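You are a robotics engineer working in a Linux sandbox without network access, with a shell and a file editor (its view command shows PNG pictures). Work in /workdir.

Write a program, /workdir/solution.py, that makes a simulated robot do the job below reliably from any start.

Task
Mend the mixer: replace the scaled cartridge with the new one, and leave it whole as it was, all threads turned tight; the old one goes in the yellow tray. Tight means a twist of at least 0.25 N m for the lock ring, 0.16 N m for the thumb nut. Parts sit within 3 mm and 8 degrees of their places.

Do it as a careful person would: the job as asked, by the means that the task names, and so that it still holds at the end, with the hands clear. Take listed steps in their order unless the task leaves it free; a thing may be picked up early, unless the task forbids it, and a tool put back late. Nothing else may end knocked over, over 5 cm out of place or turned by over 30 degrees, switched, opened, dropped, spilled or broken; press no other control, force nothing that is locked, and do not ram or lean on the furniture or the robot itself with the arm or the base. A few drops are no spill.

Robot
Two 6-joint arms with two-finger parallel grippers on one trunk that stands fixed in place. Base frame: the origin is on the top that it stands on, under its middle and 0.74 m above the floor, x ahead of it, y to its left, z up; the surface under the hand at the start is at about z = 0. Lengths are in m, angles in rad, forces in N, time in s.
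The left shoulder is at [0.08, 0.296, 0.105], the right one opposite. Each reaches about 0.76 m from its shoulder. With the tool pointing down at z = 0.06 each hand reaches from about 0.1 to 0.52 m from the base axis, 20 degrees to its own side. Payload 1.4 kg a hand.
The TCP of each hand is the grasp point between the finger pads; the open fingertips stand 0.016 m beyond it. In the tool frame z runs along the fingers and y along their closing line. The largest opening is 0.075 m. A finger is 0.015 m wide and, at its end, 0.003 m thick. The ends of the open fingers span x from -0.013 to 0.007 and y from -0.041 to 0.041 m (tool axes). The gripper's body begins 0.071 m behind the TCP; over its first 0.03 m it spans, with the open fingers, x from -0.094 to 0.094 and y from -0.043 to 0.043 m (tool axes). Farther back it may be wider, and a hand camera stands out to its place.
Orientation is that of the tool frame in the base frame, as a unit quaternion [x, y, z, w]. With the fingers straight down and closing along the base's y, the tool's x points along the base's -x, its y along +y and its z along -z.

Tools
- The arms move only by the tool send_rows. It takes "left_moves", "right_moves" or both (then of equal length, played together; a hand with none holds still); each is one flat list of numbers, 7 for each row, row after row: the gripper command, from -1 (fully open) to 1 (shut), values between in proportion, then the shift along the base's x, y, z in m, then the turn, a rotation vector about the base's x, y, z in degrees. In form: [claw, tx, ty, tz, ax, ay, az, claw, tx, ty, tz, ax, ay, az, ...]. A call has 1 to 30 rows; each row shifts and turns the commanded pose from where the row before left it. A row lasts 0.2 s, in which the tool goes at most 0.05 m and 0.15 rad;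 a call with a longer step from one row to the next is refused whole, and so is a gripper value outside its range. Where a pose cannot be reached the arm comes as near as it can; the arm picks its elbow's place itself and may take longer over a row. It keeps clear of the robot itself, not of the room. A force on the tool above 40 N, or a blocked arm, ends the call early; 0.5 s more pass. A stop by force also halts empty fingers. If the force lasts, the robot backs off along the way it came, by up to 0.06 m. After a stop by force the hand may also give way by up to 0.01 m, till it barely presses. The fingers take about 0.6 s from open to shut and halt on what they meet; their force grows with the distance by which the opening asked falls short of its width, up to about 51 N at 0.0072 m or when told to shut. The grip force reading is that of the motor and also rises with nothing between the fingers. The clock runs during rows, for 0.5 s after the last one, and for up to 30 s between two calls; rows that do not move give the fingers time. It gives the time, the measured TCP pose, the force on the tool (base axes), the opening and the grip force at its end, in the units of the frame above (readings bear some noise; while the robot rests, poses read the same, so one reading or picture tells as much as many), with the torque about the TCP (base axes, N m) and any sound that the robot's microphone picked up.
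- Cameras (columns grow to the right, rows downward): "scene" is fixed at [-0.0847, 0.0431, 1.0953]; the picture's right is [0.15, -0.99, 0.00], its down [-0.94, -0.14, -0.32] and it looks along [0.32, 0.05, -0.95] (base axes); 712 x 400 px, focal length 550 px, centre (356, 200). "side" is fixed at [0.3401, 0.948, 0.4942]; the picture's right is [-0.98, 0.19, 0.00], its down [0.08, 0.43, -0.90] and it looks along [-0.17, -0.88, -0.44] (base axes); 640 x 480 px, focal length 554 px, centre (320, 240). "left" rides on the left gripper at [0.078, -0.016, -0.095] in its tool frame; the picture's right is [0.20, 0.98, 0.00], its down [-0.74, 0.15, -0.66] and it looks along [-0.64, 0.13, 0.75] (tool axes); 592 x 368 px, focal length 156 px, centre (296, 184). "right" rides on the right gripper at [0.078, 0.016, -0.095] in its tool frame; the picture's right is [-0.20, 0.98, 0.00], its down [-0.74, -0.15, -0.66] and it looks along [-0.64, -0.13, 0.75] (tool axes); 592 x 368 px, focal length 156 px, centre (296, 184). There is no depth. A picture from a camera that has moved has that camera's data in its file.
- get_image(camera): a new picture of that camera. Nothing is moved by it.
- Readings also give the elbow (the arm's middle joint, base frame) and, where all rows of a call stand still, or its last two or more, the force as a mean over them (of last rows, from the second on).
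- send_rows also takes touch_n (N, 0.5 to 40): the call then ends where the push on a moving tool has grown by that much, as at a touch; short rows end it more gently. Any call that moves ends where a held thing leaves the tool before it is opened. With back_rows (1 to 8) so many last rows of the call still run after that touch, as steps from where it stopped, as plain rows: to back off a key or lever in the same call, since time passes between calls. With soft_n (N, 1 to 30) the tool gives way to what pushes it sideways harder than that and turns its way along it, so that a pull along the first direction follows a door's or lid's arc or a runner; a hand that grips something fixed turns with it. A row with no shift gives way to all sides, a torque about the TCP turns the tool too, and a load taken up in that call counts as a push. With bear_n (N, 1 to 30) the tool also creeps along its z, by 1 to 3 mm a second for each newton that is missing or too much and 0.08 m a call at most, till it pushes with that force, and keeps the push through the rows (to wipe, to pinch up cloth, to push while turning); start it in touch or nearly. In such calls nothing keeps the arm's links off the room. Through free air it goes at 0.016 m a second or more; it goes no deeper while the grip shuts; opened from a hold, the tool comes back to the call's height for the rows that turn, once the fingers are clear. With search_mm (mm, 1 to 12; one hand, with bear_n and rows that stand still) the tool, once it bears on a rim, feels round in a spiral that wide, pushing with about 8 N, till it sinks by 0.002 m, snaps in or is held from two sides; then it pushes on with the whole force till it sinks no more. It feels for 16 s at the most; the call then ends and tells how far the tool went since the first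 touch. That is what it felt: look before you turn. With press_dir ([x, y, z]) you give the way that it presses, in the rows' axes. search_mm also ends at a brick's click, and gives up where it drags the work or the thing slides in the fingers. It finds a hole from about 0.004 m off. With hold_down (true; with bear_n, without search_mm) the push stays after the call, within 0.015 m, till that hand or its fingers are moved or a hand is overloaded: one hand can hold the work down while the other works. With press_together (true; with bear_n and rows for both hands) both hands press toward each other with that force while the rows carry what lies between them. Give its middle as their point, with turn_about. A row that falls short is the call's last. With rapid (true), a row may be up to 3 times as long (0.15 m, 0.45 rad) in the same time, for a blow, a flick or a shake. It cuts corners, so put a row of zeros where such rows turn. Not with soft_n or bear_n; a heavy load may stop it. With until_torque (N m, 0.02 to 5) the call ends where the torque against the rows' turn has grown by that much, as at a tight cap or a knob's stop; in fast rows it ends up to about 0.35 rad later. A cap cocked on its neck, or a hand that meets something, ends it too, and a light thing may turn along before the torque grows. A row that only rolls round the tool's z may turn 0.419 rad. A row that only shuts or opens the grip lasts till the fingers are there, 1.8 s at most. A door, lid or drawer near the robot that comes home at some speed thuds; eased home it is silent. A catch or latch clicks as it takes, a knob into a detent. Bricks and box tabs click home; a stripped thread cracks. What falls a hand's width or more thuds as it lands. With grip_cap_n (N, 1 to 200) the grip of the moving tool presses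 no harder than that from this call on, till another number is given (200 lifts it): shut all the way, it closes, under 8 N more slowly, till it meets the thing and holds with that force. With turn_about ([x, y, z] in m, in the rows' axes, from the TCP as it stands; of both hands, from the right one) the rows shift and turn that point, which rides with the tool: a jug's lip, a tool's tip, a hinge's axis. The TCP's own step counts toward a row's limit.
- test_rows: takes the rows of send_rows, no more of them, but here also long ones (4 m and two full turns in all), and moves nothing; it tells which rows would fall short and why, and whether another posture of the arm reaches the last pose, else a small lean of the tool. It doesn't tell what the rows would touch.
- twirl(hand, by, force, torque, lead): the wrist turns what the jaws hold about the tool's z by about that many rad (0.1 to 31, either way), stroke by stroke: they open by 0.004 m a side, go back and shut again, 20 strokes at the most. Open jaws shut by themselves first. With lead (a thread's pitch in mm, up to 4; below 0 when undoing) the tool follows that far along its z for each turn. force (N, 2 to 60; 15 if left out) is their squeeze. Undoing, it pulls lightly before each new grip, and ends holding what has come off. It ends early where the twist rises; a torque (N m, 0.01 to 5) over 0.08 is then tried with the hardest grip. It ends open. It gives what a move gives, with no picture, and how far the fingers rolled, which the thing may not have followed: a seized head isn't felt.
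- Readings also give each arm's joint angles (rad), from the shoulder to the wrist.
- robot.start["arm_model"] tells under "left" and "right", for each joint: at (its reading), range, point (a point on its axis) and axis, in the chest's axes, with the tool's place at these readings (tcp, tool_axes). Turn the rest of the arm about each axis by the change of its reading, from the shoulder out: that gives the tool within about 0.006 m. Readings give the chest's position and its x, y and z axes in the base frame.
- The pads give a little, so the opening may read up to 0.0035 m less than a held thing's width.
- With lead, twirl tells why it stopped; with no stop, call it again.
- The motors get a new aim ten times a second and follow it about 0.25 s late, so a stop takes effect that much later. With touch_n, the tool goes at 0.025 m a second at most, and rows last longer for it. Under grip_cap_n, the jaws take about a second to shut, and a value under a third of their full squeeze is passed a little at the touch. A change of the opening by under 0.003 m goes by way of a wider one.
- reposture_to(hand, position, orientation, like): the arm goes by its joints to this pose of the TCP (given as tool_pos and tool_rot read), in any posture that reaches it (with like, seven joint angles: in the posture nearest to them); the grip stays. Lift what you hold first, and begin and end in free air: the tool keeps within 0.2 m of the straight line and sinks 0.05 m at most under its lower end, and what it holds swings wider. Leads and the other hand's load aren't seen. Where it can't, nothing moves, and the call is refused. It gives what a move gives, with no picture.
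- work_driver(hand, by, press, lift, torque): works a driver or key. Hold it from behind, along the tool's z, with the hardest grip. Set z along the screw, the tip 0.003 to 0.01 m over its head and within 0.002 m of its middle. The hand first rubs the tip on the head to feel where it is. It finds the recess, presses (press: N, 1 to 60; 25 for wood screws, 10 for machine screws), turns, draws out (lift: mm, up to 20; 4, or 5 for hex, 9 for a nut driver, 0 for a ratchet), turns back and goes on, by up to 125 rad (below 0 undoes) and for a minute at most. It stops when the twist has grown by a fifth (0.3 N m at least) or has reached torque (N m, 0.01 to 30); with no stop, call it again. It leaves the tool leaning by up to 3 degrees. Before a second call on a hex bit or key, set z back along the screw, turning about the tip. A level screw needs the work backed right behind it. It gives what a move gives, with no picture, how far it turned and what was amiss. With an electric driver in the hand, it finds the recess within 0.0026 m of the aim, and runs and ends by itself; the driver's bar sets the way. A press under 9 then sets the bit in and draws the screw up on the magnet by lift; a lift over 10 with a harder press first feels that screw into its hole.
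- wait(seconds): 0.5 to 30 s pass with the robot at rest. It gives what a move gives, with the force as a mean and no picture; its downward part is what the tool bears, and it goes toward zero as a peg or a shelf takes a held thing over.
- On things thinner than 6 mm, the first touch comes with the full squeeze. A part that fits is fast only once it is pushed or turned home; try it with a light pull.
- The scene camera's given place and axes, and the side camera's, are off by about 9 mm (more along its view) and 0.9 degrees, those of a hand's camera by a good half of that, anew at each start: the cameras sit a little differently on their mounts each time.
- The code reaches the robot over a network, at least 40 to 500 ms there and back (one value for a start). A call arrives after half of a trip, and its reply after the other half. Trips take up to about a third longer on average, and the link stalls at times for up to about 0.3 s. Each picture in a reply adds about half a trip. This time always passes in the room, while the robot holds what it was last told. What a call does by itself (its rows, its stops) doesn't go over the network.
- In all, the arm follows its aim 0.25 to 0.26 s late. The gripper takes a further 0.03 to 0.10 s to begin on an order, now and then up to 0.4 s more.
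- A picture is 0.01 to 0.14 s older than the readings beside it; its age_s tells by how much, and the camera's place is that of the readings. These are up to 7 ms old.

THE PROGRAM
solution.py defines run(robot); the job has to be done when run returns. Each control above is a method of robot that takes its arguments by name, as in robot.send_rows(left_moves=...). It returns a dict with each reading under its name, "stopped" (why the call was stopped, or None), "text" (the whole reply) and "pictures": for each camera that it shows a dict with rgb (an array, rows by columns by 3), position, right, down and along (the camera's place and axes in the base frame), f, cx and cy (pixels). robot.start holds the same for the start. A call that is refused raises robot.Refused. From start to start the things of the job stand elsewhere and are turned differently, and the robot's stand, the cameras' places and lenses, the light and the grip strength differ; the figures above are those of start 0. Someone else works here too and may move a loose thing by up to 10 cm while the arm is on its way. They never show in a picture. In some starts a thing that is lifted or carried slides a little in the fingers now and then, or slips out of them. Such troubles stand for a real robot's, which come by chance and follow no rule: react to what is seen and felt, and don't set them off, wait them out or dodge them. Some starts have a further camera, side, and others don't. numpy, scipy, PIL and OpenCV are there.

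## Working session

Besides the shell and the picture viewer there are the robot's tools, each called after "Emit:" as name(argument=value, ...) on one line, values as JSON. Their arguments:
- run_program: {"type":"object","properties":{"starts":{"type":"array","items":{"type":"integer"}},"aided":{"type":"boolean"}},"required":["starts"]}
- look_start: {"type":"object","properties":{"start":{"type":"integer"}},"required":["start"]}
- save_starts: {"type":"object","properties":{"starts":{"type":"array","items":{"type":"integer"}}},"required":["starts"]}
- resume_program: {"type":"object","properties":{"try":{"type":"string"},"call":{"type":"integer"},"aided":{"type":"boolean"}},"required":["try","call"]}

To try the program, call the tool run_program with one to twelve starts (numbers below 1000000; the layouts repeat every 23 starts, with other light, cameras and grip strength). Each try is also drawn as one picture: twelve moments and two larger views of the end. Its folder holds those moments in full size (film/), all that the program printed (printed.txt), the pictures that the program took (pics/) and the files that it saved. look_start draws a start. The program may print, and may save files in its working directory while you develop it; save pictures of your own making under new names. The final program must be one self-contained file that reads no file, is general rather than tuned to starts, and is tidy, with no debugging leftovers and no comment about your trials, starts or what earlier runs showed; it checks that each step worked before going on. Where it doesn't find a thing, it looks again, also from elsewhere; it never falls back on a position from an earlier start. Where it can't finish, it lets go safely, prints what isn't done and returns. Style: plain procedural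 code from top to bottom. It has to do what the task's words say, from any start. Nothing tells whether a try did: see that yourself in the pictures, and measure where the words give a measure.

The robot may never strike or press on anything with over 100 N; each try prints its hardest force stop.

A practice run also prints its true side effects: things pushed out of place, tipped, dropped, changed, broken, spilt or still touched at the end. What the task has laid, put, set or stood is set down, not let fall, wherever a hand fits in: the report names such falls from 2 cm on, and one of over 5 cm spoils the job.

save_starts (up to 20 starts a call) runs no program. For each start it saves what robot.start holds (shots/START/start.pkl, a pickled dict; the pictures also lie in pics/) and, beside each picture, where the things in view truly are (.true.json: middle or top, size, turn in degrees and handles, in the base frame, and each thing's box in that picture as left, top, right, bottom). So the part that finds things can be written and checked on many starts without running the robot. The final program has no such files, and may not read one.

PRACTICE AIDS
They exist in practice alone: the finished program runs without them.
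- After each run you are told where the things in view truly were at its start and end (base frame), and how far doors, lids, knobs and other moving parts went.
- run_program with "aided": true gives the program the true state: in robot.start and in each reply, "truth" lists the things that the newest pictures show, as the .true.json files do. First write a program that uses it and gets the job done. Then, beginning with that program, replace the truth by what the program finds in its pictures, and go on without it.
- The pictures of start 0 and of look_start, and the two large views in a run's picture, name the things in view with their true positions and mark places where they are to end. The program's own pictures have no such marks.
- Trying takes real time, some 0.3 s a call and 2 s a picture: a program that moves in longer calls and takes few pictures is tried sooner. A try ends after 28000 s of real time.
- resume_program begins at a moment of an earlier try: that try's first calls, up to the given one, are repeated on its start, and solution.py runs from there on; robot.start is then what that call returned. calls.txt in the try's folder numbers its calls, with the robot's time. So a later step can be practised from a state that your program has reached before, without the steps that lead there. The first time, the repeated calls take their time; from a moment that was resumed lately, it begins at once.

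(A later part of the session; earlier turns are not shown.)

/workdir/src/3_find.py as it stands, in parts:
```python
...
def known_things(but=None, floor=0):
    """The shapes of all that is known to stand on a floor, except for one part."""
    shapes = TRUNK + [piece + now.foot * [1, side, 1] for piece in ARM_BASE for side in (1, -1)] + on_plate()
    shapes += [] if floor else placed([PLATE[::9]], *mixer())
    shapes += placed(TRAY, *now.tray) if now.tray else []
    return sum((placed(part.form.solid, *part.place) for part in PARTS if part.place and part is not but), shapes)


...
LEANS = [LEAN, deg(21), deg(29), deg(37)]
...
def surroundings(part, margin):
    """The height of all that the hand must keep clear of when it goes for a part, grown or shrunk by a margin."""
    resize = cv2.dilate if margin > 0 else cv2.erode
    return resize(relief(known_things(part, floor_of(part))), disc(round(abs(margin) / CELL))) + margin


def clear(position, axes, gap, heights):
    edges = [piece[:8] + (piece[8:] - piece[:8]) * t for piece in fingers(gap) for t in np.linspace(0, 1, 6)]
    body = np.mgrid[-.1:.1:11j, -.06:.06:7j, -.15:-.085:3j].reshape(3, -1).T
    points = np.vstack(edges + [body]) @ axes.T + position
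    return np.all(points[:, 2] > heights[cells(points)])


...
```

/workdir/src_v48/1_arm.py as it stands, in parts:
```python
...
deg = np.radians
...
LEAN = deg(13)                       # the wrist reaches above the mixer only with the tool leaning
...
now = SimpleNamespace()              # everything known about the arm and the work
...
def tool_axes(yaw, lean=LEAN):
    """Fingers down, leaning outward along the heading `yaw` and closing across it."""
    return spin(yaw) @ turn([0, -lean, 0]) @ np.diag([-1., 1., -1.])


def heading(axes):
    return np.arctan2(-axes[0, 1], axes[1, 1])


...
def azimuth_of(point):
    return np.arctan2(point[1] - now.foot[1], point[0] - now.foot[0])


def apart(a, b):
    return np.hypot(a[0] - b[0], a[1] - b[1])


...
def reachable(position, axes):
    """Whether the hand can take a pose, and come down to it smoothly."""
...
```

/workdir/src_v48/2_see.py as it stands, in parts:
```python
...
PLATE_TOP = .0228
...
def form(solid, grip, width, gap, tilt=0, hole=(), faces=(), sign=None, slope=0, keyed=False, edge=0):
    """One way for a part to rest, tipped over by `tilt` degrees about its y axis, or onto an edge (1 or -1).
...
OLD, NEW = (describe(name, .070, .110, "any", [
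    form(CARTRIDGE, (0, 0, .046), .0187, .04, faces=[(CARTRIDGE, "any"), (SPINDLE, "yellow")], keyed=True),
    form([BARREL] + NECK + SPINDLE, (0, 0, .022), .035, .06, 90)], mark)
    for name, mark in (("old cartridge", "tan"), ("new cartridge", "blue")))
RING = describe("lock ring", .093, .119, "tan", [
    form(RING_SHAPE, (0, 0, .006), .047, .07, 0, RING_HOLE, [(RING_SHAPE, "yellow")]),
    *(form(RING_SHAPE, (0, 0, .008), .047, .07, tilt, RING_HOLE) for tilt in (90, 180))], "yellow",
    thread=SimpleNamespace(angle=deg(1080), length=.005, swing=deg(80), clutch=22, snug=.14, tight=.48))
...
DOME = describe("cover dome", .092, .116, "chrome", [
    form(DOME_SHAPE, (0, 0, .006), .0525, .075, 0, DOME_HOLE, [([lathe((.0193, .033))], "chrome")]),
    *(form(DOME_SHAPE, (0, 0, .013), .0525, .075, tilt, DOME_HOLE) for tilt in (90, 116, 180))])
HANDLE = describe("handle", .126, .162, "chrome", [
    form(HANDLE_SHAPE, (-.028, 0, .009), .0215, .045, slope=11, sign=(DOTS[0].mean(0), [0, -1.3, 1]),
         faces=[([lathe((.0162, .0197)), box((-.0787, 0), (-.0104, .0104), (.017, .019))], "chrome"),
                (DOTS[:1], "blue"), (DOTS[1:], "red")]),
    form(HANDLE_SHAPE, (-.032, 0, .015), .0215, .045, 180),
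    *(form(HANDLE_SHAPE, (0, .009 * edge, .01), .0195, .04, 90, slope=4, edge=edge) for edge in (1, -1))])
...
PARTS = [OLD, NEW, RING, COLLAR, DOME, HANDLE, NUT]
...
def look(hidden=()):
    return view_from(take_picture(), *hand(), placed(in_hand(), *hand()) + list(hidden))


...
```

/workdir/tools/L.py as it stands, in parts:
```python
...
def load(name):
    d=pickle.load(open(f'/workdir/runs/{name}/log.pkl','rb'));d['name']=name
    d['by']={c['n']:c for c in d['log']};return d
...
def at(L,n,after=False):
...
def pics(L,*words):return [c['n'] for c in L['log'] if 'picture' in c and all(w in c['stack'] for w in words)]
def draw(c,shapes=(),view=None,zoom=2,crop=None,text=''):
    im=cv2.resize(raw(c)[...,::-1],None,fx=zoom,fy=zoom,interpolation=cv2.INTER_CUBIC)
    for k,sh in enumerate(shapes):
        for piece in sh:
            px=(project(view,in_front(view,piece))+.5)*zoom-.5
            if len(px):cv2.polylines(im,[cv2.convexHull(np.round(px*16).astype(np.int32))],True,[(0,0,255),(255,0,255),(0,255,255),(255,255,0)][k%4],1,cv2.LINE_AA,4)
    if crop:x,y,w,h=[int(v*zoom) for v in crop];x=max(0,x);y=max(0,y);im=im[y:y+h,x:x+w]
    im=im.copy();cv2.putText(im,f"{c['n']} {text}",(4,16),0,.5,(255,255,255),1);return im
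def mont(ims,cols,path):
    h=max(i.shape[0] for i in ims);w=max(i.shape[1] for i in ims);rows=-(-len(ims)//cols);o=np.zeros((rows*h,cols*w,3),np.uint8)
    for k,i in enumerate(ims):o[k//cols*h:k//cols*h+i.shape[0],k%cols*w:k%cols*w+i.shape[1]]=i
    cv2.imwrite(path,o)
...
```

```bash
cd /workdir && cp final_v48.py solution.py; grep -c FORCED runs/049_*/trace.txt | cut -d: -f2 | paste -sd+ | bc; n=$(grep -n "FORCED DROP handle" runs/049_start2102/trace.txt | cut -d: -f1); sed -n "$n,+32p" runs/049_start2102/trace.txt | cut -c1-200; echo ...; tail -150 runs/049_start2102/trace.txt | grep -v "recognise 1\|track" | cut -c1-200
```

```text
 648   FORCED DROP handle [27.4,42.2,127.7]
 649   !! ['lower_into_place', 'grip', 'follow', 'send'] None ['heard: thud']
 649   RAISE Mishap 649 the handle was dropped
 649  recover handle t=1051
 652   let_go handle [0.338, 0.204, 0.029] yaw -110.0 tilt 11 age 0
 656   locate 133 0.97 hand [-27.9,0.1,162.7] play [-1, 0, 0, -1, 1, -1] 
 657   bearing -180 blue 0.00 true [-1.0, -20.0]
 660   locate 137 0.96 hand [-28.7,0.5,133.0] play [-2, 0, 0, -2, 1, -1] 
 661   close_on False w 0.0000 f 44 hand [-28.2,0.2,133.2]
 664   let_go handle [0.338, 0.204, 0.029] yaw -110.0 tilt 11 age 0
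 664   stand_up handle t=1068
 668    search none handle [0.338, 0.204, 0.029] yaw -110.0 tilt 11 age 0
 668    recognise 1 [0.82, 0.78, 0.72, 0.71] handle/0 n=0 share 0.00 score 0.82 x [364.3,182.6,22.8] size 0.000 true-est [1.0,11.1,-0.6] yaw 0 tilt 11 age 0
 668    recognise 1 [0.82, 0.78, 0.71, 0.71] handle/0 n=0 share 0.00 score 0.82 x [365.3,182.6,22.8] size 0.000 true-est [0.1,10.8,-0.6] yaw 0 tilt 11 age 0
 668    recognise 1 [0.83, 0.78, 0.72, 0.71] handle/0 n=0 share 0.00 score 0.83 x [366.3,181.6,22.8] size 0.000 true-est [-1.2,11.3,-0.6] yaw 0 tilt 11 age 0
 668    search PLATE handle/0 n=0 share 0.00 score 0.83 x [366.3,181.6,22.8] size 0.000 true-est [-1.2,11.3,-0.6] yaw 0 tilt 11 age 0
 675    recognise 3 [0.58, 0.61, 0.61, 0.61] handle/0 n=0 share 0.00 score 0.58 x [369.9,179.1,22.8] size 0.000 true-est [-10.1,9.0,-0.6] yaw 0 tilt 11 age 0
 675    inspect none
 679    search none handle [0.338, 0.204, 0.029] yaw -110.0 tilt 11 age 0
 679    recognise 1 [0.83, 0.79, 0.72, 0.71] handle/0 n=0 share 0.00 score 0.83 x [364.3,183.6,22.8] size 0.000 true-est [1.4,10.2,-0.6] yaw 0 tilt 11 age 0
 679    search PLATE handle/0 n=0 share 0.00 score 0.83 x [364.3,183.6,22.8] size 0.000 true-est [1.4,10.2,-0.6] yaw 0 tilt 11 age 0
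 686    recognise 3 [0.57, 0.61, 0.62, 0.61] handle/90 n=0 share 0.00 score 0.62 x [369.9,190.5,22.8] size 0.000 true-est [-2.8,5.2,-8.6] yaw 10 tilt 11 age 0
 686    track handle/90 n=0 share 0.00 score 0.62 x [369.9,190.5,22.8] size 0.000 true-est [-2.8,5.2,-8.6] yaw 10 tilt 11 age 0
 686    track handle/90 n=0 share 0.00 score 0.62 x [369.9,190.5,22.8] size 0.000 true-est [-2.8,5.2,-8.6] yaw 10 tilt 11 age 0
 686    track handle/90 n=0 share 0.00 score 0.62 x [369.9,190.5,22.8] size 0.000 true-est [-2.8,5.2,-8.6] yaw 10 tilt 11 age 0
 686    inspect handle/90 n=0 share 0.00 score 0.62 x [369.9,190.5,22.8] size 0.000 true-est [-2.8,5.2,-8.6] yaw 10 tilt 11 age 0
 686    take handle t=1092
 686     RAISE Mishap the handle is out of reach
 686  recover handle t=1092
 688   let_go handle [0.338, 0.204, 0.029] yaw -110.0 tilt 11 age 0
 688   stand_up handle t=1096
 692    search none handle [0.338, 0.204, 0.029] yaw -110.0 tilt 11 age 0
 692    recognise 1 [0.81, 0.76, 0.71, 0.71] handle/0 n=0 share 0.00 score 0.81 x [365.3,183.6,22.8] size 0.000 true-est [0.8,9.8,-0.6] yaw 0 tilt 11 age 0
...
 962     close_on True w 0.0340 f 58 hand [232.5,238.3,14.4]
 962     hold [-22.6,0.0,13.6] HELD true-est [-3.5,6.7,-1.4] yaw -175 tilt 90 age 0
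 963    tumble new cartridge t=1504
 975     free_spot [120.6,542.5,0.0]
 980     press_down True z 0.1 F [1.0, -1.1, 8.1] HELD true-est [-7.9,5.3,-1.5] yaw -176 tilt 90 age 0
 985     close_on True w 0.0366 f 58 hand [123.0,543.4,14.3]
 996     press_down True z 18.2 F [0.9, 0.0, 5.1] 
 999     let_go new cartridge [0.116, 0.551, 0.043] yaw 2.0 tilt 0 age 0
1003    search new cartridge/0 n=0 share 0.00 score 0.94 x [120.4,545.0,0.0] size 0.000 true-est [4.7,4.8,0.0] yaw 92 tilt 0 age 0
1003    choose_grip [20.0, 13.0, 0.04] roll -56
1010    recognise 3 [0.94, 0.76] new cartridge/0 n=0 share 0.00 score 0.94 x [120.0,545.7,0.0] size 0.000 true-est [5.4,2.6,0.0] yaw 92 tilt 0 age 0
1010    bearing 84 blue 0.22 true [92.0, -20.0]
1010    inspect new cartridge/0 n=91 share 0.73 score 0.00 x [119.9,544.6,1.4] size -0.005 true-est [7.8,3.7,-1.4] yaw 8 tilt 0 age 0
1010  remove new cartridge t=1573
1010   fetch new cartridge t=1573
1015    search new cartridge/0 n=0 share 0.00 score 0.95 x [122.4,545.0,0.0] size 0.000 true-est [4.6,6.3,0.0] yaw 92 tilt 0 age 0
1015    choose_grip [20.0, 13.0, 0.04] roll -56
1022    recognise 3 [0.94] new cartridge/0 n=0 share 0.00 score 0.94 x [120.7,545.3,0.0] size 0.000 true-est [5.7,3.3,0.0] yaw 92 tilt 0 age 0
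1022    bearing 83 blue 0.22 true [92.0, -20.0]
1022    inspect new cartridge/0 n=87 share 0.71 score 0.00 x [119.7,544.6,1.1] size -0.005 true-est [7.7,3.5,-1.1] yaw 9 tilt 0 age 0
1022    take new cartridge t=1591
1022     choose_grip [-20.0, 13.0, 0.04] roll -13
1028     close_on True w 0.0187 f 58 hand [120.2,544.9,47.7]
1028     hold [10.3,0.0,46.9] HELD true-est [4.4,6.9,0.3] yaw 7 tilt 0 age 0
1029   park  t=1601
1032    free_spot [2.8,624.9,0.0]
1037    press_down True z -0.2 F [0.9, 2.0, 6.5] HELD true-est [3.7,6.5,0.2] yaw 7 tilt 0 age 0
1040    let_go new cartridge [-0.002, 0.628, 0.043] yaw 17.0 tilt 0 age 0
1040  recover handle t=1616
1042   let_go handle [0.338, 0.204, 0.029] yaw -110.0 tilt 11 age 0
1042   stand_up handle t=1618
1046    search none handle [0.338, 0.204, 0.029] yaw -110.0 tilt 11 age 0
1046    search PLATE handle/0 n=0 share 0.00 score 0.84 x [366.3,181.6,22.8] size 0.000 true-est [-1.2,11.3,-0.6] yaw 0 tilt 11 age 0
1053    recognise 3 [0.6, 0.61, 0.61, 0.61] handle/0 n=0 share 0.00 score 0.60 x [369.9,179.1,22.8] size 0.000 true-est [-10.1,9.0,-0.6] yaw 0 tilt 11 age 0
1053    inspect none
1057    search none handle [0.338, 0.204, 0.029] yaw -110.0 tilt 11 age 0
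1057    search PLATE handle/0 n=0 share 0.00 score 0.85 x [364.3,183.6,22.8] size 0.000 true-est [1.4,10.2,-0.6] yaw 0 tilt 11 age 0
1064    recognise 3 [0.58, 0.62, 0.62, 0.61] handle/0 n=0 share 0.00 score 0.58 x [368.6,180.5,22.8] size 0.000 true-est [-8.2,9.0,-0.6] yaw 0 tilt 11 age 0
1064    inspect none
1068    search none handle [0.338, 0.204, 0.029] yaw -110.0 tilt 11 age 0
1068    search PLATE handle/0 n=0 share 0.00 score 0.83 x [365.3,183.6,22.8] size 0.000 true-est [0.5,9.8,-0.6] yaw 0 tilt 11 age 0
1075    recognise 3 [0.57, 0.61, 0.62, 0.6] handle/0 n=0 share 0.00 score 0.57 x [368.6,179.8,22.8] size 0.000 true-est [-8.6,9.5,-0.6] yaw 0 tilt 11 age 0
1075    inspect none
1079    search none handle [0.338, 0.204, 0.029] yaw -110.0 tilt 11 age 0
1079    search PLATE handle/0 n=0 share 0.00 score 0.82 x [364.3,182.6,22.8] size 0.000 true-est [1.2,11.1,-0.6] yaw 0 tilt 11 age 0
1086    recognise 3 [0.57, 0.62, 0.63, 0.61] handle/90 n=0 share 0.00 score 0.63 x [370.9,190.2,22.8] size 0.000 true-est [-3.8,4.7,-8.6] yaw 10 tilt 11 age 0
1086    inspect handle/90 n=0 share 0.00 score 0.63 x [370.9,190.2,22.8] size 0.000 true-est [-3.8,4.7,-8.6] yaw 10 tilt 11 age 0
1086    take handle t=1673
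1086     choose_grip [0.0, 13.0, 0.0325] roll -11
1091     press_down True z 53.0 F [0.1, 2.8, 5.1] 
1092     feel_table z 49.9 lowest 51.7 handle/90 n=0 share 0.00 score 0.63 x [370.9,190.2,49.9] size 0.000 true-est [-2.3,5.6,-35.7] yaw 10 tilt 11 age 0
1096     close_on False w 0.0001 f 45 hand [365.4,182.5,72.8]
1099     let_go handle [0.338, 0.204, 0.029] yaw -110.0 tilt 11 age 0
1103    search none handle [0.338, 0.204, 0.029] yaw -110.0 tilt 11 age 0
1103    search PLATE handle/0 n=0 share 0.00 score 0.82 x [364.3,183.6,22.8] size 0.000 true-est [1.7,10.1,-0.6] yaw 0 tilt 11 age 0
1110    recognise 3 [0.59, 0.62, 0.62, 0.61] handle/0 n=0 share 0.00 score 0.59 x [369.2,179.8,22.8] size 0.000 true-est [-9.1,9.0,-0.6] yaw 0 tilt 11 age 0
1110    inspect none
1114    search none handle [0.338, 0.204, 0.029] yaw -110.0 tilt 11 age 0
1114    search PLATE handle/0 n=0 share 0.00 score 0.85 x [364.3,183.6,22.8] size 0.000 true-est [1.5,10.2,-0.6] yaw 0 tilt 11 age 0
1121    recognise 3 [0.59, 0.63, 0.62, 0.61] handle/0 n=0 share 0.00 score 0.59 x [369.9,178.8,22.8] size 0.000 true-est [-10.3,9.2,-0.6] yaw 0 tilt 11 age 0
1121    inspect none
1121    RAISE Mishap the handle cannot be stood up
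1121  recover handle t=1716
1123   let_go handle [0.338, 0.204, 0.029] yaw -110.0 tilt 11 age 0
1123   stand_up handle t=1720
1127    search none handle [0.338, 0.204, 0.029] yaw -110.0 tilt 11 age 0
1127    search PLATE handle/0 n=0 share 0.00 score 0.85 x [364.3,183.6,22.8] size 0.000 true-est [1.5,10.2,-0.6] yaw 0 tilt 11 age 0
1134    recognise 3 [0.61, 0.63, 0.64, 0.63] handle/0 n=0 share 0.00 score 0.61 x [369.6,179.1,22.8] size 0.000 true-est [-9.8,9.2,-0.6] yaw 0 tilt 11 age 0
1134    inspect handle/0 n=39 share 0.36 score 0.00 x [369.0,179.8,20.6] size -0.003 true-est [-8.9,9.2,1.6] yaw 0 tilt 11 age 0
1134    take handle t=1732
1134     RAISE Mishap the handle is out of reach
1134  recover handle t=1732
1136   let_go handle [0.338, 0.204, 0.029] yaw -110.0 tilt 11 age 0
1136   stand_up handle t=1736
1140    search none handle [0.338, 0.204, 0.029] yaw -110.0 tilt 11 age 0
1140    search PLATE handle/0 n=0 share 0.00 score 0.83 x [364.3,183.6,22.8] size 0.000 true-est [1.4,10.2,-0.6] yaw 0 tilt 11 age 0
1147    recognise 3 [0.6, 0.62, 0.63, 0.61] handle/0 n=0 share 0.00 score 0.60 x [370.6,178.5,22.8] size 0.000 true-est [-11.0,9.0,-0.6] yaw 0 tilt 11 age 0
1147    inspect handle/0 n=42 share 0.40 score 0.00 x [369.1,180.0,21.1] size -0.023 true-est [-8.8,8.7,1.1] yaw 0 tilt 11 age 0
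1147    take handle t=1747
1147     choose_grip [0.0, 37.0, 0.034499999999999996] roll 1
1154     press_down True z 28.2 F [-7.7, 3.0, 12.5] 
1155     feel_table z 21.5 lowest 23.8 handle/0 n=73 share 0.53 score 0.00 x [366.7,182.0,21.5] size -0.018 true-est [-1.3,10.2,0.7] yaw 1 tilt 11 age 0
1158     close_on True w 0.0211 f 58 hand [339.6,191.8,28.7]
1158     hold [-16.8,0.0,24.7] HELD true-est [-2.2,10.8,0.6] yaw 1 tilt 11 age 0
1159    park  t=1769
1171     free_spot [139.1,671.6,0.0]
1175     press_down True z 4.0 F [-0.8, -1.9, 8.3] HELD true-est [6.1,8.9,1.0] yaw 1 tilt 12 age 0
1178     let_go handle [0.125, 0.651, 0.007] yaw -11.0 tilt 11 age 0
1182    search handle/180 n=0 share 0.00 score 0.85 x [137.6,672.5,0.0] size 0.000 true-est [8.3,8.9,-3.0] yaw 179 tilt 11 age 0
1182    RAISE Mishap the handle is out of reach
1182  recover handle t=1799
1184   let_go handle [0.125, 0.651, 0.007] yaw -11.0 tilt 11 age 0
1184   stand_up handle t=1803
1188    search handle/180 n=0 share 0.00 score 0.87 x [136.6,671.5,0.0] size 0.000 true-est [9.5,8.1,-3.0] yaw 179 tilt 11 age 0
1188    RAISE Mishap the handle is out of reach
1188  recover handle t=1806
1190   let_go handle [0.125, 0.651, 0.007] yaw -11.0 tilt 11 age 0
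1190   stand_up handle t=1810
1194    search handle/180 n=0 share 0.00 score 0.88 x [135.6,672.5,0.0] size 0.000 true-est [8.8,6.9,-3.0] yaw 179 tilt 11 age 0
1194    RAISE Mishap the handle is out of reach
1194  withdraw  t=1813
1196   let_go handle [0.125, 0.651, 0.007] yaw -11.0 tilt 11 age 0
1198  end t=1819 real 2720 cpu 95 est [14.3,14.8,-27.8,-65.7,21.6,5.1,-27.5,0.3,337.0,139.7,-12.1]bash: bc: command not found
```

```bash
cd /workdir && n=$(grep -n "FORCED DROP new" runs/049_start2095/trace.txt | cut -d: -f1); sed -n "$n,+70p" runs/049_start2095/trace.txt | grep -v "recognise 1" | cut -c1-200
```

```text
 451   FORCED DROP new cartridge [27.7,42.9,108.4]
 452   RAISE Mishap 452 the new cartridge was dropped
 452  recover new cartridge t=731
 455   let_go new cartridge [0.189, 0.612, 0.021] yaw -55.0 tilt 83 age 0
 459   locate 134 0.81 hand [0.8,0.4,146.0] play [-1, 1, 0, -1, -1, 0] 
 461   locate 140 0.80 hand [0.3,0.7,115.3] play [-1, 1, 1, -1, -2, 2] 
 463   locate 143 0.81 hand [0.6,0.4,115.8] play [-1, 1, 1, -1, -1, 0] 
 465   close_on False w 0.0001 f 39 hand [-0.4,0.3,115.6]
 468   let_go new cartridge [0.189, 0.612, 0.021] yaw -55.0 tilt 83 age 0
 468   stand_up new cartridge t=748
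 472    search none new cartridge [0.189, 0.612, 0.021] yaw -55.0 tilt 83 age 0
 472    search PLATE none
 475    search new cartridge/90 n=0 share 0.00 score 0.79 x [198.6,611.4,0.0] size 0.000 true-est [-37.5,-27.7,2.3] yaw -35 tilt 83 age 0
 475    RAISE Mishap the new cartridge is out of reach
 475  recover new cartridge t=754
 477   let_go new cartridge [0.189, 0.612, 0.021] yaw -55.0 tilt 83 age 0
 477   stand_up new cartridge t=757
 481    search none new cartridge [0.189, 0.612, 0.021] yaw -55.0 tilt 83 age 0
 481    search PLATE none
 484    search none new cartridge [0.189, 0.612, 0.021] yaw -55.0 tilt 83 age 0
 484    search PLATE none
 487    search none new cartridge [0.189, 0.612, 0.021] yaw -55.0 tilt 83 age 0
 487    search PLATE none
 490    search none new cartridge [0.189, 0.612, 0.021] yaw -55.0 tilt 83 age 0
 490    search PLATE none
 493    search none new cartridge [0.189, 0.612, 0.021] yaw -55.0 tilt 83 age 0
 493    search PLATE none
 496    search none new cartridge [0.189, 0.612, 0.021] yaw -55.0 tilt 83 age 0
 496    search PLATE none
 499    search none new cartridge [0.189, 0.612, 0.021] yaw -55.0 tilt 83 age 0
 499    search PLATE none
 502    search none new cartridge [0.189, 0.612, 0.021] yaw -55.0 tilt 83 age 0
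 502    search PLATE none
 505    search new cartridge/90 n=0 share 0.00 score 0.71 x [203.0,651.2,0.0] size 0.000 true-est [-7.1,12.7,2.3] yaw 125 tilt 83 age 0
 505    choose_grip [180.0, 0.0, 0.048] roll 22
 512    recognise 3 [0.75, 0.8] new cartridge/90 n=0 share 0.00 score 0.80 x [220.0,644.4,0.0] size 0.000 true-est [-4.1,3.1,2.3] yaw 175 tilt 83 age 0
 512    track new cartridge/90 n=0 share 0.00 score 0.80 x [220.0,644.4,0.0] size 0.000 true-est [-4.1,3.1,2.3] yaw 175 tilt 83 age 0
 512    track new cartridge/90 n=0 share 0.00 score 0.80 x [220.0,644.4,0.0] size 0.000 true-est [-4.1,3.1,2.3] yaw 175 tilt 83 age 0
 512    track new cartridge/90 n=0 share 0.00 score 0.80 x [220.0,644.4,0.0] size 0.000 true-est [-4.1,3.1,2.3] yaw 175 tilt 83 age 0
 512    inspect new cartridge/90 n=0 share 0.00 score 0.80 x [220.0,644.4,0.0] size 0.000 true-est [-4.1,3.1,2.3] yaw 175 tilt 83 age 0
 512    take new cartridge t=804
 512     RAISE Mishap the new cartridge is out of reach
 512  recover new cartridge t=804
 515   let_go new cartridge [0.189, 0.612, 0.021] yaw -55.0 tilt 83 age 0
 515   stand_up new cartridge t=808
 519    search none new cartridge [0.189, 0.612, 0.021] yaw -55.0 tilt 83 age 0
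 519    search PLATE none
 522    search none new cartridge [0.189, 0.612, 0.021] yaw -55.0 tilt 83 age 0
 522    search PLATE none
 525    search none new cartridge [0.189, 0.612, 0.021] yaw -55.0 tilt 83 age 0
 525    search PLATE none
 528    search none new cartridge [0.189, 0.612, 0.021] yaw -55.0 tilt 83 age 0
 528    search PLATE none
 531    search none new cartridge [0.189, 0.612, 0.021] yaw -55.0 tilt 83 age 0
 531    search PLATE none
 534    search none new cartridge [0.189, 0.612, 0.021] yaw -55.0 tilt 83 age 0
 534    search PLATE none
 537    search none new cartridge [0.189, 0.612, 0.021] yaw -55.0 tilt 83 age 0
 537    search PLATE none
 540    search none new cartridge [0.189, 0.612, 0.021] yaw -55.0 tilt 83 age 0
 540    search PLATE none
 543    search new cartridge/90 n=0 share 0.00 score 0.72 x [204.0,652.2,0.0] size 0.000 true-est [-8.5,12.7,2.3] yaw 125 tilt 83 age 0
 543    choose_grip [180.0, 13.0, 0.048] roll 22
 550    recognise 3 [0.75, 0.8] new cartridge/90 n=0 share 0.00 score 0.80 x [219.6,644.1,0.0] size 0.000 true-est [-4.3,2.7,2.3] yaw 175 tilt 83 age 0
 550    track new cartridge/90 n=0 share 0.00 score 0.80 x [219.6,644.1,0.0] size 0.000 true-est [-4.3,2.7,2.3] yaw 175 tilt 83 age 0
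 550    track new cartridge/90 n=0 share 0.00 score 0.80 x [219.6,644.1,0.0] size 0.000 true-est [-4.3,2.7,2.3] yaw 175 tilt 83 age 0
 550    track new cartridge/90 n=0 share 0.00 score 0.80 x [219.6,644.1,0.0] size 0.000 true-est [-4.3,2.7,2.3] yaw 175 tilt 83 age 0
 550    inspect new cartridge/90 n=0 share 0.00 score 0.80 x [219.6,644.1,0.0] size 0.000 true-est [-4.3,2.7,2.3] yaw 175 tilt 83 age 0
```

```bash
cd /workdir && ls -la runs/049_*/log.pkl | awk '{print $5,$9}'; grep -c FORCED runs/049_*/trace.txt; cat > /tmp/a.py <<'E'
exec(open('/workdir/tools/L.py').read())
for name,n,part in (('049_start2102',1182,HANDLE),('049_start2095',512,NEW)):
    L=load(name);at(L,n,True)
    form,(position,axes)=part.form,part.place
    print(name,np.degrees(form.tilt),position,np.degrees(heading(axes)),[(p.name,p.place and p.place[0].round(3)) for p in PARTS])
    point,narrow=position+axes@form.grip,min(form.width+.013,form.gap)
    print('r',apart(point,now.foot),'az',np.degrees(azimuth_of(point)))
    for yaw,lean in product(deg([0,180]),LEANS+[0,-LEAN]):
        r=axes@tool_axes(yaw,lean)
        print(np.degrees([yaw,lean]),[bool(clear(point,r,g,surroundings(part,m))) for g,m in ((form.gap,.01),(narrow,.004),(narrow,0),(narrow,-.006))],reachable(point,r))
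E
python3 /tmp/a.py
```

```text
96983368 runs/049_start2092/log.pkl
60744093 runs/049_start2093/log.pkl
126846722 runs/049_start2094/log.pkl
64662507 runs/049_start2095/log.pkl
125014214 runs/049_start2096/log.pkl
60713655 runs/049_start2097/log.pkl
75447946 runs/049_start2098/log.pkl
92687967 runs/049_start2099/log.pkl
76887673 runs/049_start2100/log.pkl
112782515 runs/049_start2101/log.pkl
84471057 runs/049_start2102/log.pkl
85402217 runs/049_start2103/log.pkl
runs/049_start2092/trace.txt:1
runs/049_start2093/trace.txt:2
runs/049_start2094/trace.txt:4
runs/049_start2095/trace.txt:2
runs/049_start2096/trace.txt:4
runs/049_start2097/trace.txt:1
runs/049_start2098/trace.txt:4
runs/049_start2099/trace.txt:3
runs/049_start2100/trace.txt:3
runs/049_start2101/trace.txt:4
runs/049_start2102/trace.txt:3
runs/049_start2103/trace.txt:2
049_start2102 180.0 [0.1376 0.6725 0.    ] -100.0 [('old cartridge', array([ 0.259, -0.082,  0.003])), ('new cartridge', array([ 0.003,  0.624, -0.   ])), ('lock ring', array([ 0.22 ,  0.698, -0.   ])), ('limit collar', array([ 0.085,  0.649, -0.   ])), ('cover dome', array([ 0.162,  0.614, -0.001])), ('handle', array([0.138, 0.673, 0.   ])), ('thumb nut', array([-0.001,  0.725,  0.002]))]
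r 0.3485954962417051 az 78.09695135342453
[ 0. 13.] [False, False, False, False] False
[ 0. 21.] [False, False, False, False] False
[ 0. 29.] [False, False, False, False] False
[ 0. 37.] [False, False, False, False] False
[0. 0.] [False, False, False, False] False
[  0. -13.] [False, False, False, False] False
[180.  13.] [False, False, False, False] True
[180.  21.] [False, False, False, False] True
[180.  29.] [False, False, False, False] True
[180.  37.] [False, False, False, False] True
[180.   0.] [False, False, False, False] True
[180. -13.] [False, False, False, False] True
049_start2095 90.0 [0.22   0.6444 0.    ] -140.0 [('old cartridge', array([ 0.334, -0.088, -0.001])), ('new cartridge', array([0.22 , 0.644, 0.   ])), ('lock ring', array([ 0.138,  0.742, -0.001])), ('limit collar', array([ 0.097,  0.649, -0.   ])), ('cover dome', array([ 0.003,  0.625, -0.001])), ('handle', array([0.174, 0.654, 0.003])), ('thumb nut', array([0.229, 0.718, 0.   ]))]
r 0.35986217016970756 az 66.56808193476269
[ 0. 13.] [False, False, False, False] False
[ 0. 21.] [False, False, False, False] False
[ 0. 29.] [False, False, False, False] False
[ 0. 37.] [False, False, False, False] False
[0. 0.] [False, False, False, False] False
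[  0. -13.] [False, False, False, False] False
[180.  13.] [False, False, False, False] True
[180.  21.] [False, False, False, False] True
[180.  29.] [False, False, False, False] True
[180.  37.] [False, False, False, False] True
[180.   0.] [False, False, False, False] True
[180. -13.] [False, False, False, False] True
```

```bash
cd /workdir && n=$(grep -n "FORCED DROP lock" runs/049_start2096/trace.txt | cut -d: -f1); sed -n "$n,+50p" runs/049_start2096/trace.txt | cut -c1-180; echo; n=$(grep -n "FORCED DROP cover" runs/049_start2096/trace.txt | cut -d: -f1); sed -n "$n,+40p" runs/049_start2096/trace.txt | cut -c1-180; echo;  n=$(grep -n "cover dome slipped" runs/049_start2094/trace.txt | cut -d: -f1); sed -n "$((n-6)),+50p" runs/049_start2094/trace.txt | grep -v "PLATE none" | cut -c1-180
```

```text
 699   FORCED DROP lock ring [20.4,52.4,109.4]
 700   RAISE Mishap 700 the lock ring was dropped
 700  recover lock ring t=1151
 703   let_go lock ring [0.315, 0.212, 0.03] yaw -128.0 tilt 0 age 0
 707   locate 118 0.75 hand [0.9,0.3,133.3] play [-1, 1, 0, -1, 0, -1] 
 709   locate 117 0.73 hand [0.6,0.4,104.3] play [-2, 1, 0, -2, 0, 1] 
 711   locate 118 0.73 hand [0.6,0.3,104.3] play [-2, 1, 1, 0, -1, 1] 
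 712   close_on False w 0.0410 f 53 hand [0.1,0.0,103.9]
 715   let_go lock ring [0.315, 0.212, 0.03] yaw -128.0 tilt 0 age 0
 715   stand_up lock ring t=1170
 719    search none lock ring [0.315, 0.212, 0.03] yaw -128.0 tilt 0 age 0
 719    search PLATE none
 722    search none lock ring [0.315, 0.212, 0.03] yaw -128.0 tilt 0 age 0
 722    search PLATE none
 725    search none lock ring [0.315, 0.212, 0.03] yaw -128.0 tilt 0 age 0
 725    search PLATE none
 728    search none lock ring [0.315, 0.212, 0.03] yaw -128.0 tilt 0 age 0
 728    search PLATE none
 731    search none lock ring [0.315, 0.212, 0.03] yaw -128.0 tilt 0 age 0
 731    search PLATE none
 734    search none lock ring [0.315, 0.212, 0.03] yaw -128.0 tilt 0 age 0
 734    search PLATE none
 737    search none lock ring [0.315, 0.212, 0.03] yaw -128.0 tilt 0 age 0
 737    search PLATE none
 740    search none lock ring [0.315, 0.212, 0.03] yaw -128.0 tilt 0 age 0
 740    search PLATE none
 743    search none lock ring [0.315, 0.212, 0.03] yaw -128.0 tilt 0 age 0
 743    search PLATE none
 746    search none lock ring [0.315, 0.212, 0.03] yaw -128.0 tilt 0 age 0
 746    search PLATE none
 749    search none lock ring [0.315, 0.212, 0.03] yaw -128.0 tilt 0 age 0
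 749    search PLATE none
 752    search none lock ring [0.315, 0.212, 0.03] yaw -128.0 tilt 0 age 0
 752    search PLATE none
 755    search none lock ring [0.315, 0.212, 0.03] yaw -128.0 tilt 0 age 0
 755    search PLATE none
 758    search none lock ring [0.315, 0.212, 0.03] yaw -128.0 tilt 0 age 0
 758    search PLATE none
 761    search none lock ring [0.315, 0.212, 0.03] yaw -128.0 tilt 0 age 0
 761    search PLATE none
 764    search none lock ring [0.315, 0.212, 0.03] yaw -128.0 tilt 0 age 1
 764    search PLATE none
 767    search none lock ring [0.315, 0.212, 0.03] yaw -128.0 tilt 0 age 4
 767    search PLATE none
 770    search none lock ring [0.315, 0.212, 0.03] yaw -128.0 tilt 0 age 7
 770    search PLATE none
 773    search none lock ring [0.315, 0.212, 0.03] yaw -128.0 tilt 0 age 10
 773    search PLATE none
 773    RAISE Mishap the lock ring is not to be seen
 773  recover lock ring t=1249
 775   let_go lock ring [0.315, 0.212, 0.03] yaw -128.0 tilt 0 age 12

 257   FORCED DROP cover dome [22.2,61.1,110.0]
 258   RAISE Mishap 258 the cover dome was dropped
 258  recover cover dome t=473
 261   let_go cover dome [0.353, 0.323, 0.027] yaw 40.0 tilt 90 age 0
 261   stand_up cover dome t=478
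 265    search none cover dome [0.353, 0.323, 0.027] yaw 40.0 tilt 90 age 0
 265    search PLATE none
 268    search none cover dome [0.353, 0.323, 0.027] yaw 40.0 tilt 90 age 0
 268    search PLATE none
 271    search none cover dome [0.353, 0.323, 0.027] yaw 40.0 tilt 90 age 0
 271    search PLATE none
 274    search none cover dome [0.353, 0.323, 0.027] yaw 40.0 tilt 90 age 0
 274    search PLATE none
 277    search none cover dome [0.353, 0.323, 0.027] yaw 40.0 tilt 90 age 0
 277    search PLATE none
 280    search none cover dome [0.353, 0.323, 0.027] yaw 40.0 tilt 90 age 0
 280    search PLATE none
 283    search none cover dome [0.353, 0.323, 0.027] yaw 40.0 tilt 90 age 0
 283    search PLATE none
 286    search none cover dome [0.353, 0.323, 0.027] yaw 40.0 tilt 90 age 0
 286    search PLATE none
 289    search none cover dome [0.353, 0.323, 0.027] yaw 40.0 tilt 90 age 0
 289    search PLATE none
 292    search none cover dome [0.353, 0.323, 0.027] yaw 40.0 tilt 90 age 0
 292    search PLATE none
 295    search none cover dome [0.353, 0.323, 0.027] yaw 40.0 tilt 90 age 0
 295    search PLATE none
 298    search none cover dome [0.353, 0.323, 0.027] yaw 40.0 tilt 90 age 0
 298    search PLATE none
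 301    search none cover dome [0.353, 0.323, 0.027] yaw 40.0 tilt 90 age 0
 301    search PLATE none
 304    search none cover dome [0.353, 0.323, 0.027] yaw 40.0 tilt 90 age 0
 304    search PLATE none
 307    search none cover dome [0.353, 0.323, 0.027] yaw 40.0 tilt 90 age 0
 307    search PLATE none
 310    search none cover dome [0.353, 0.323, 0.027] yaw 40.0 tilt 90 age 0
 310    search PLATE none
 313    search none cover dome [0.353, 0.323, 0.027] yaw 40.0 tilt 90 age 0
 313    search PLATE none
 316    search none cover dome [0.353, 0.323, 0.027] yaw 40.0 tilt 90 age 0
 316    search PLATE none

 893     feel_table z -0.7 lowest 0.8 cover dome/0 n=41 share 0.62 score 0.00 x [15.7,627.0,-0.7] size 0.000 true-est [1.7,9.5,1.2] yaw 0 tilt 0 age 0
 895     track cover dome/0 n=26 share 0.46 score 0.00 x [15.9,626.5,-0.7] size 0.001 true-est [2.2,9.7,1.2] yaw 0 tilt 0 age 0
 896     close_on True w 0.0525 f 52 hand [15.0,627.8,6.3]
 896     hold [3.0,-0.0,6.5] HELD true-est [3.3,9.7,1.2] yaw 0 tilt 0 age 0
 897   lower_into_place cover dome t=1514
 898    !! ['lower_into_place', 'travel', 'follow', 'send'] stopped in row 17 (left hand): the held thing left the tool; the commanded pose is now the measured one ['heard: thud', 
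 898    RAISE Mishap the cover dome slipped out of the fingers
 898  recover cover dome t=1518
 900   let_go cover dome [0.505, 0.506, 0.017] yaw 180.0 tilt 180 age 0
 900   stand_up cover dome t=1521
 904    search none cover dome [0.505, 0.506, 0.017] yaw 180.0 tilt 180 age 0
 907    search none cover dome [0.505, 0.506, 0.017] yaw 180.0 tilt 180 age 0
 910    search none cover dome [0.505, 0.506, 0.017] yaw 180.0 tilt 180 age 0
 913    search none cover dome [0.505, 0.506, 0.017] yaw 180.0 tilt 180 age 0
 916    search none cover dome [0.505, 0.506, 0.017] yaw 180.0 tilt 180 age 0
 919    search none cover dome [0.505, 0.506, 0.017] yaw 180.0 tilt 180 age 0
 922    search none cover dome [0.505, 0.506, 0.017] yaw 180.0 tilt 180 age 0
 925    search none cover dome [0.505, 0.506, 0.017] yaw 180.0 tilt 180 age 0
 928    search none cover dome [0.505, 0.506, 0.017] yaw 180.0 tilt 180 age 0
 931    search none cover dome [0.505, 0.506, 0.017] yaw 180.0 tilt 180 age 0
 934    search none cover dome [0.505, 0.506, 0.017] yaw 180.0 tilt 180 age 0
 937    search none cover dome [0.505, 0.506, 0.017] yaw 180.0 tilt 180 age 0
 940    search none cover dome [0.505, 0.506, 0.017] yaw 180.0 tilt 180 age 0
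 943    search none cover dome [0.505, 0.506, 0.017] yaw 180.0 tilt 180 age 0
 946    search none cover dome [0.505, 0.506, 0.017] yaw 180.0 tilt 180 age 0
 949    search none cover dome [0.505, 0.506, 0.017] yaw 180.0 tilt 180 age 0
 952    search none cover dome [0.505, 0.506, 0.017] yaw 180.0 tilt 180 age 0
 955    search none cover dome [0.505, 0.506, 0.017] yaw 180.0 tilt 180 age 0
 958    search none cover dome [0.505, 0.506, 0.017] yaw 180.0 tilt 180 age 0
 958    RAISE Mishap the cover dome is not to be seen
 958  recover cover dome t=1602
 960   let_go cover dome [0.505, 0.506, 0.017] yaw 180.0 tilt 180 age 0
```

```bash
cd /workdir && cat > /tmp/b.py <<'E'
exec(open('/workdir/tools/L.py').read())
ims=[]
L=load('049_start2102')
for n in pics(L,'free_spot')[-4:][::3]+[1182]:
    at(L,n);v=look();ims.append(draw(L['by'][n],[known_things(HANDLE)],v,zoom=1,text='2102'))
L=load('049_start2096')
for n in (271,277,286,719,728,731):
    at(L,n);v=look();ims.append(draw(L['by'][n],[known_things(DOME if n<500 else RING,PLATE_TOP)],v,zoom=1,text='2096'))
print([(p.name,p.place and p.place[0].round(3)) for p in PARTS])
L=load('049_start2094')
for n in (904,931,937):
    at(L,n);v=look();ims.append(draw(L['by'][n],[],v,zoom=1,text='2094'))
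mont(ims,3,'/workdir/v/m49.png')
E
python3 /tmp/b.py
```

```text
[('old cartridge', None), ('new cartridge', array([0.155, 0.035, 0.   ])), ('lock ring', array([0.308, 0.199, 0.   ])), ('limit collar', array([0.331, 0.112, 0.019])), ('cover dome', array([0.31 , 0.208, 0.   ])), ('handle', array([0.177, 0.664, 0.007])), ('thumb nut', array([0.1  , 0.678, 0.005]))]
```

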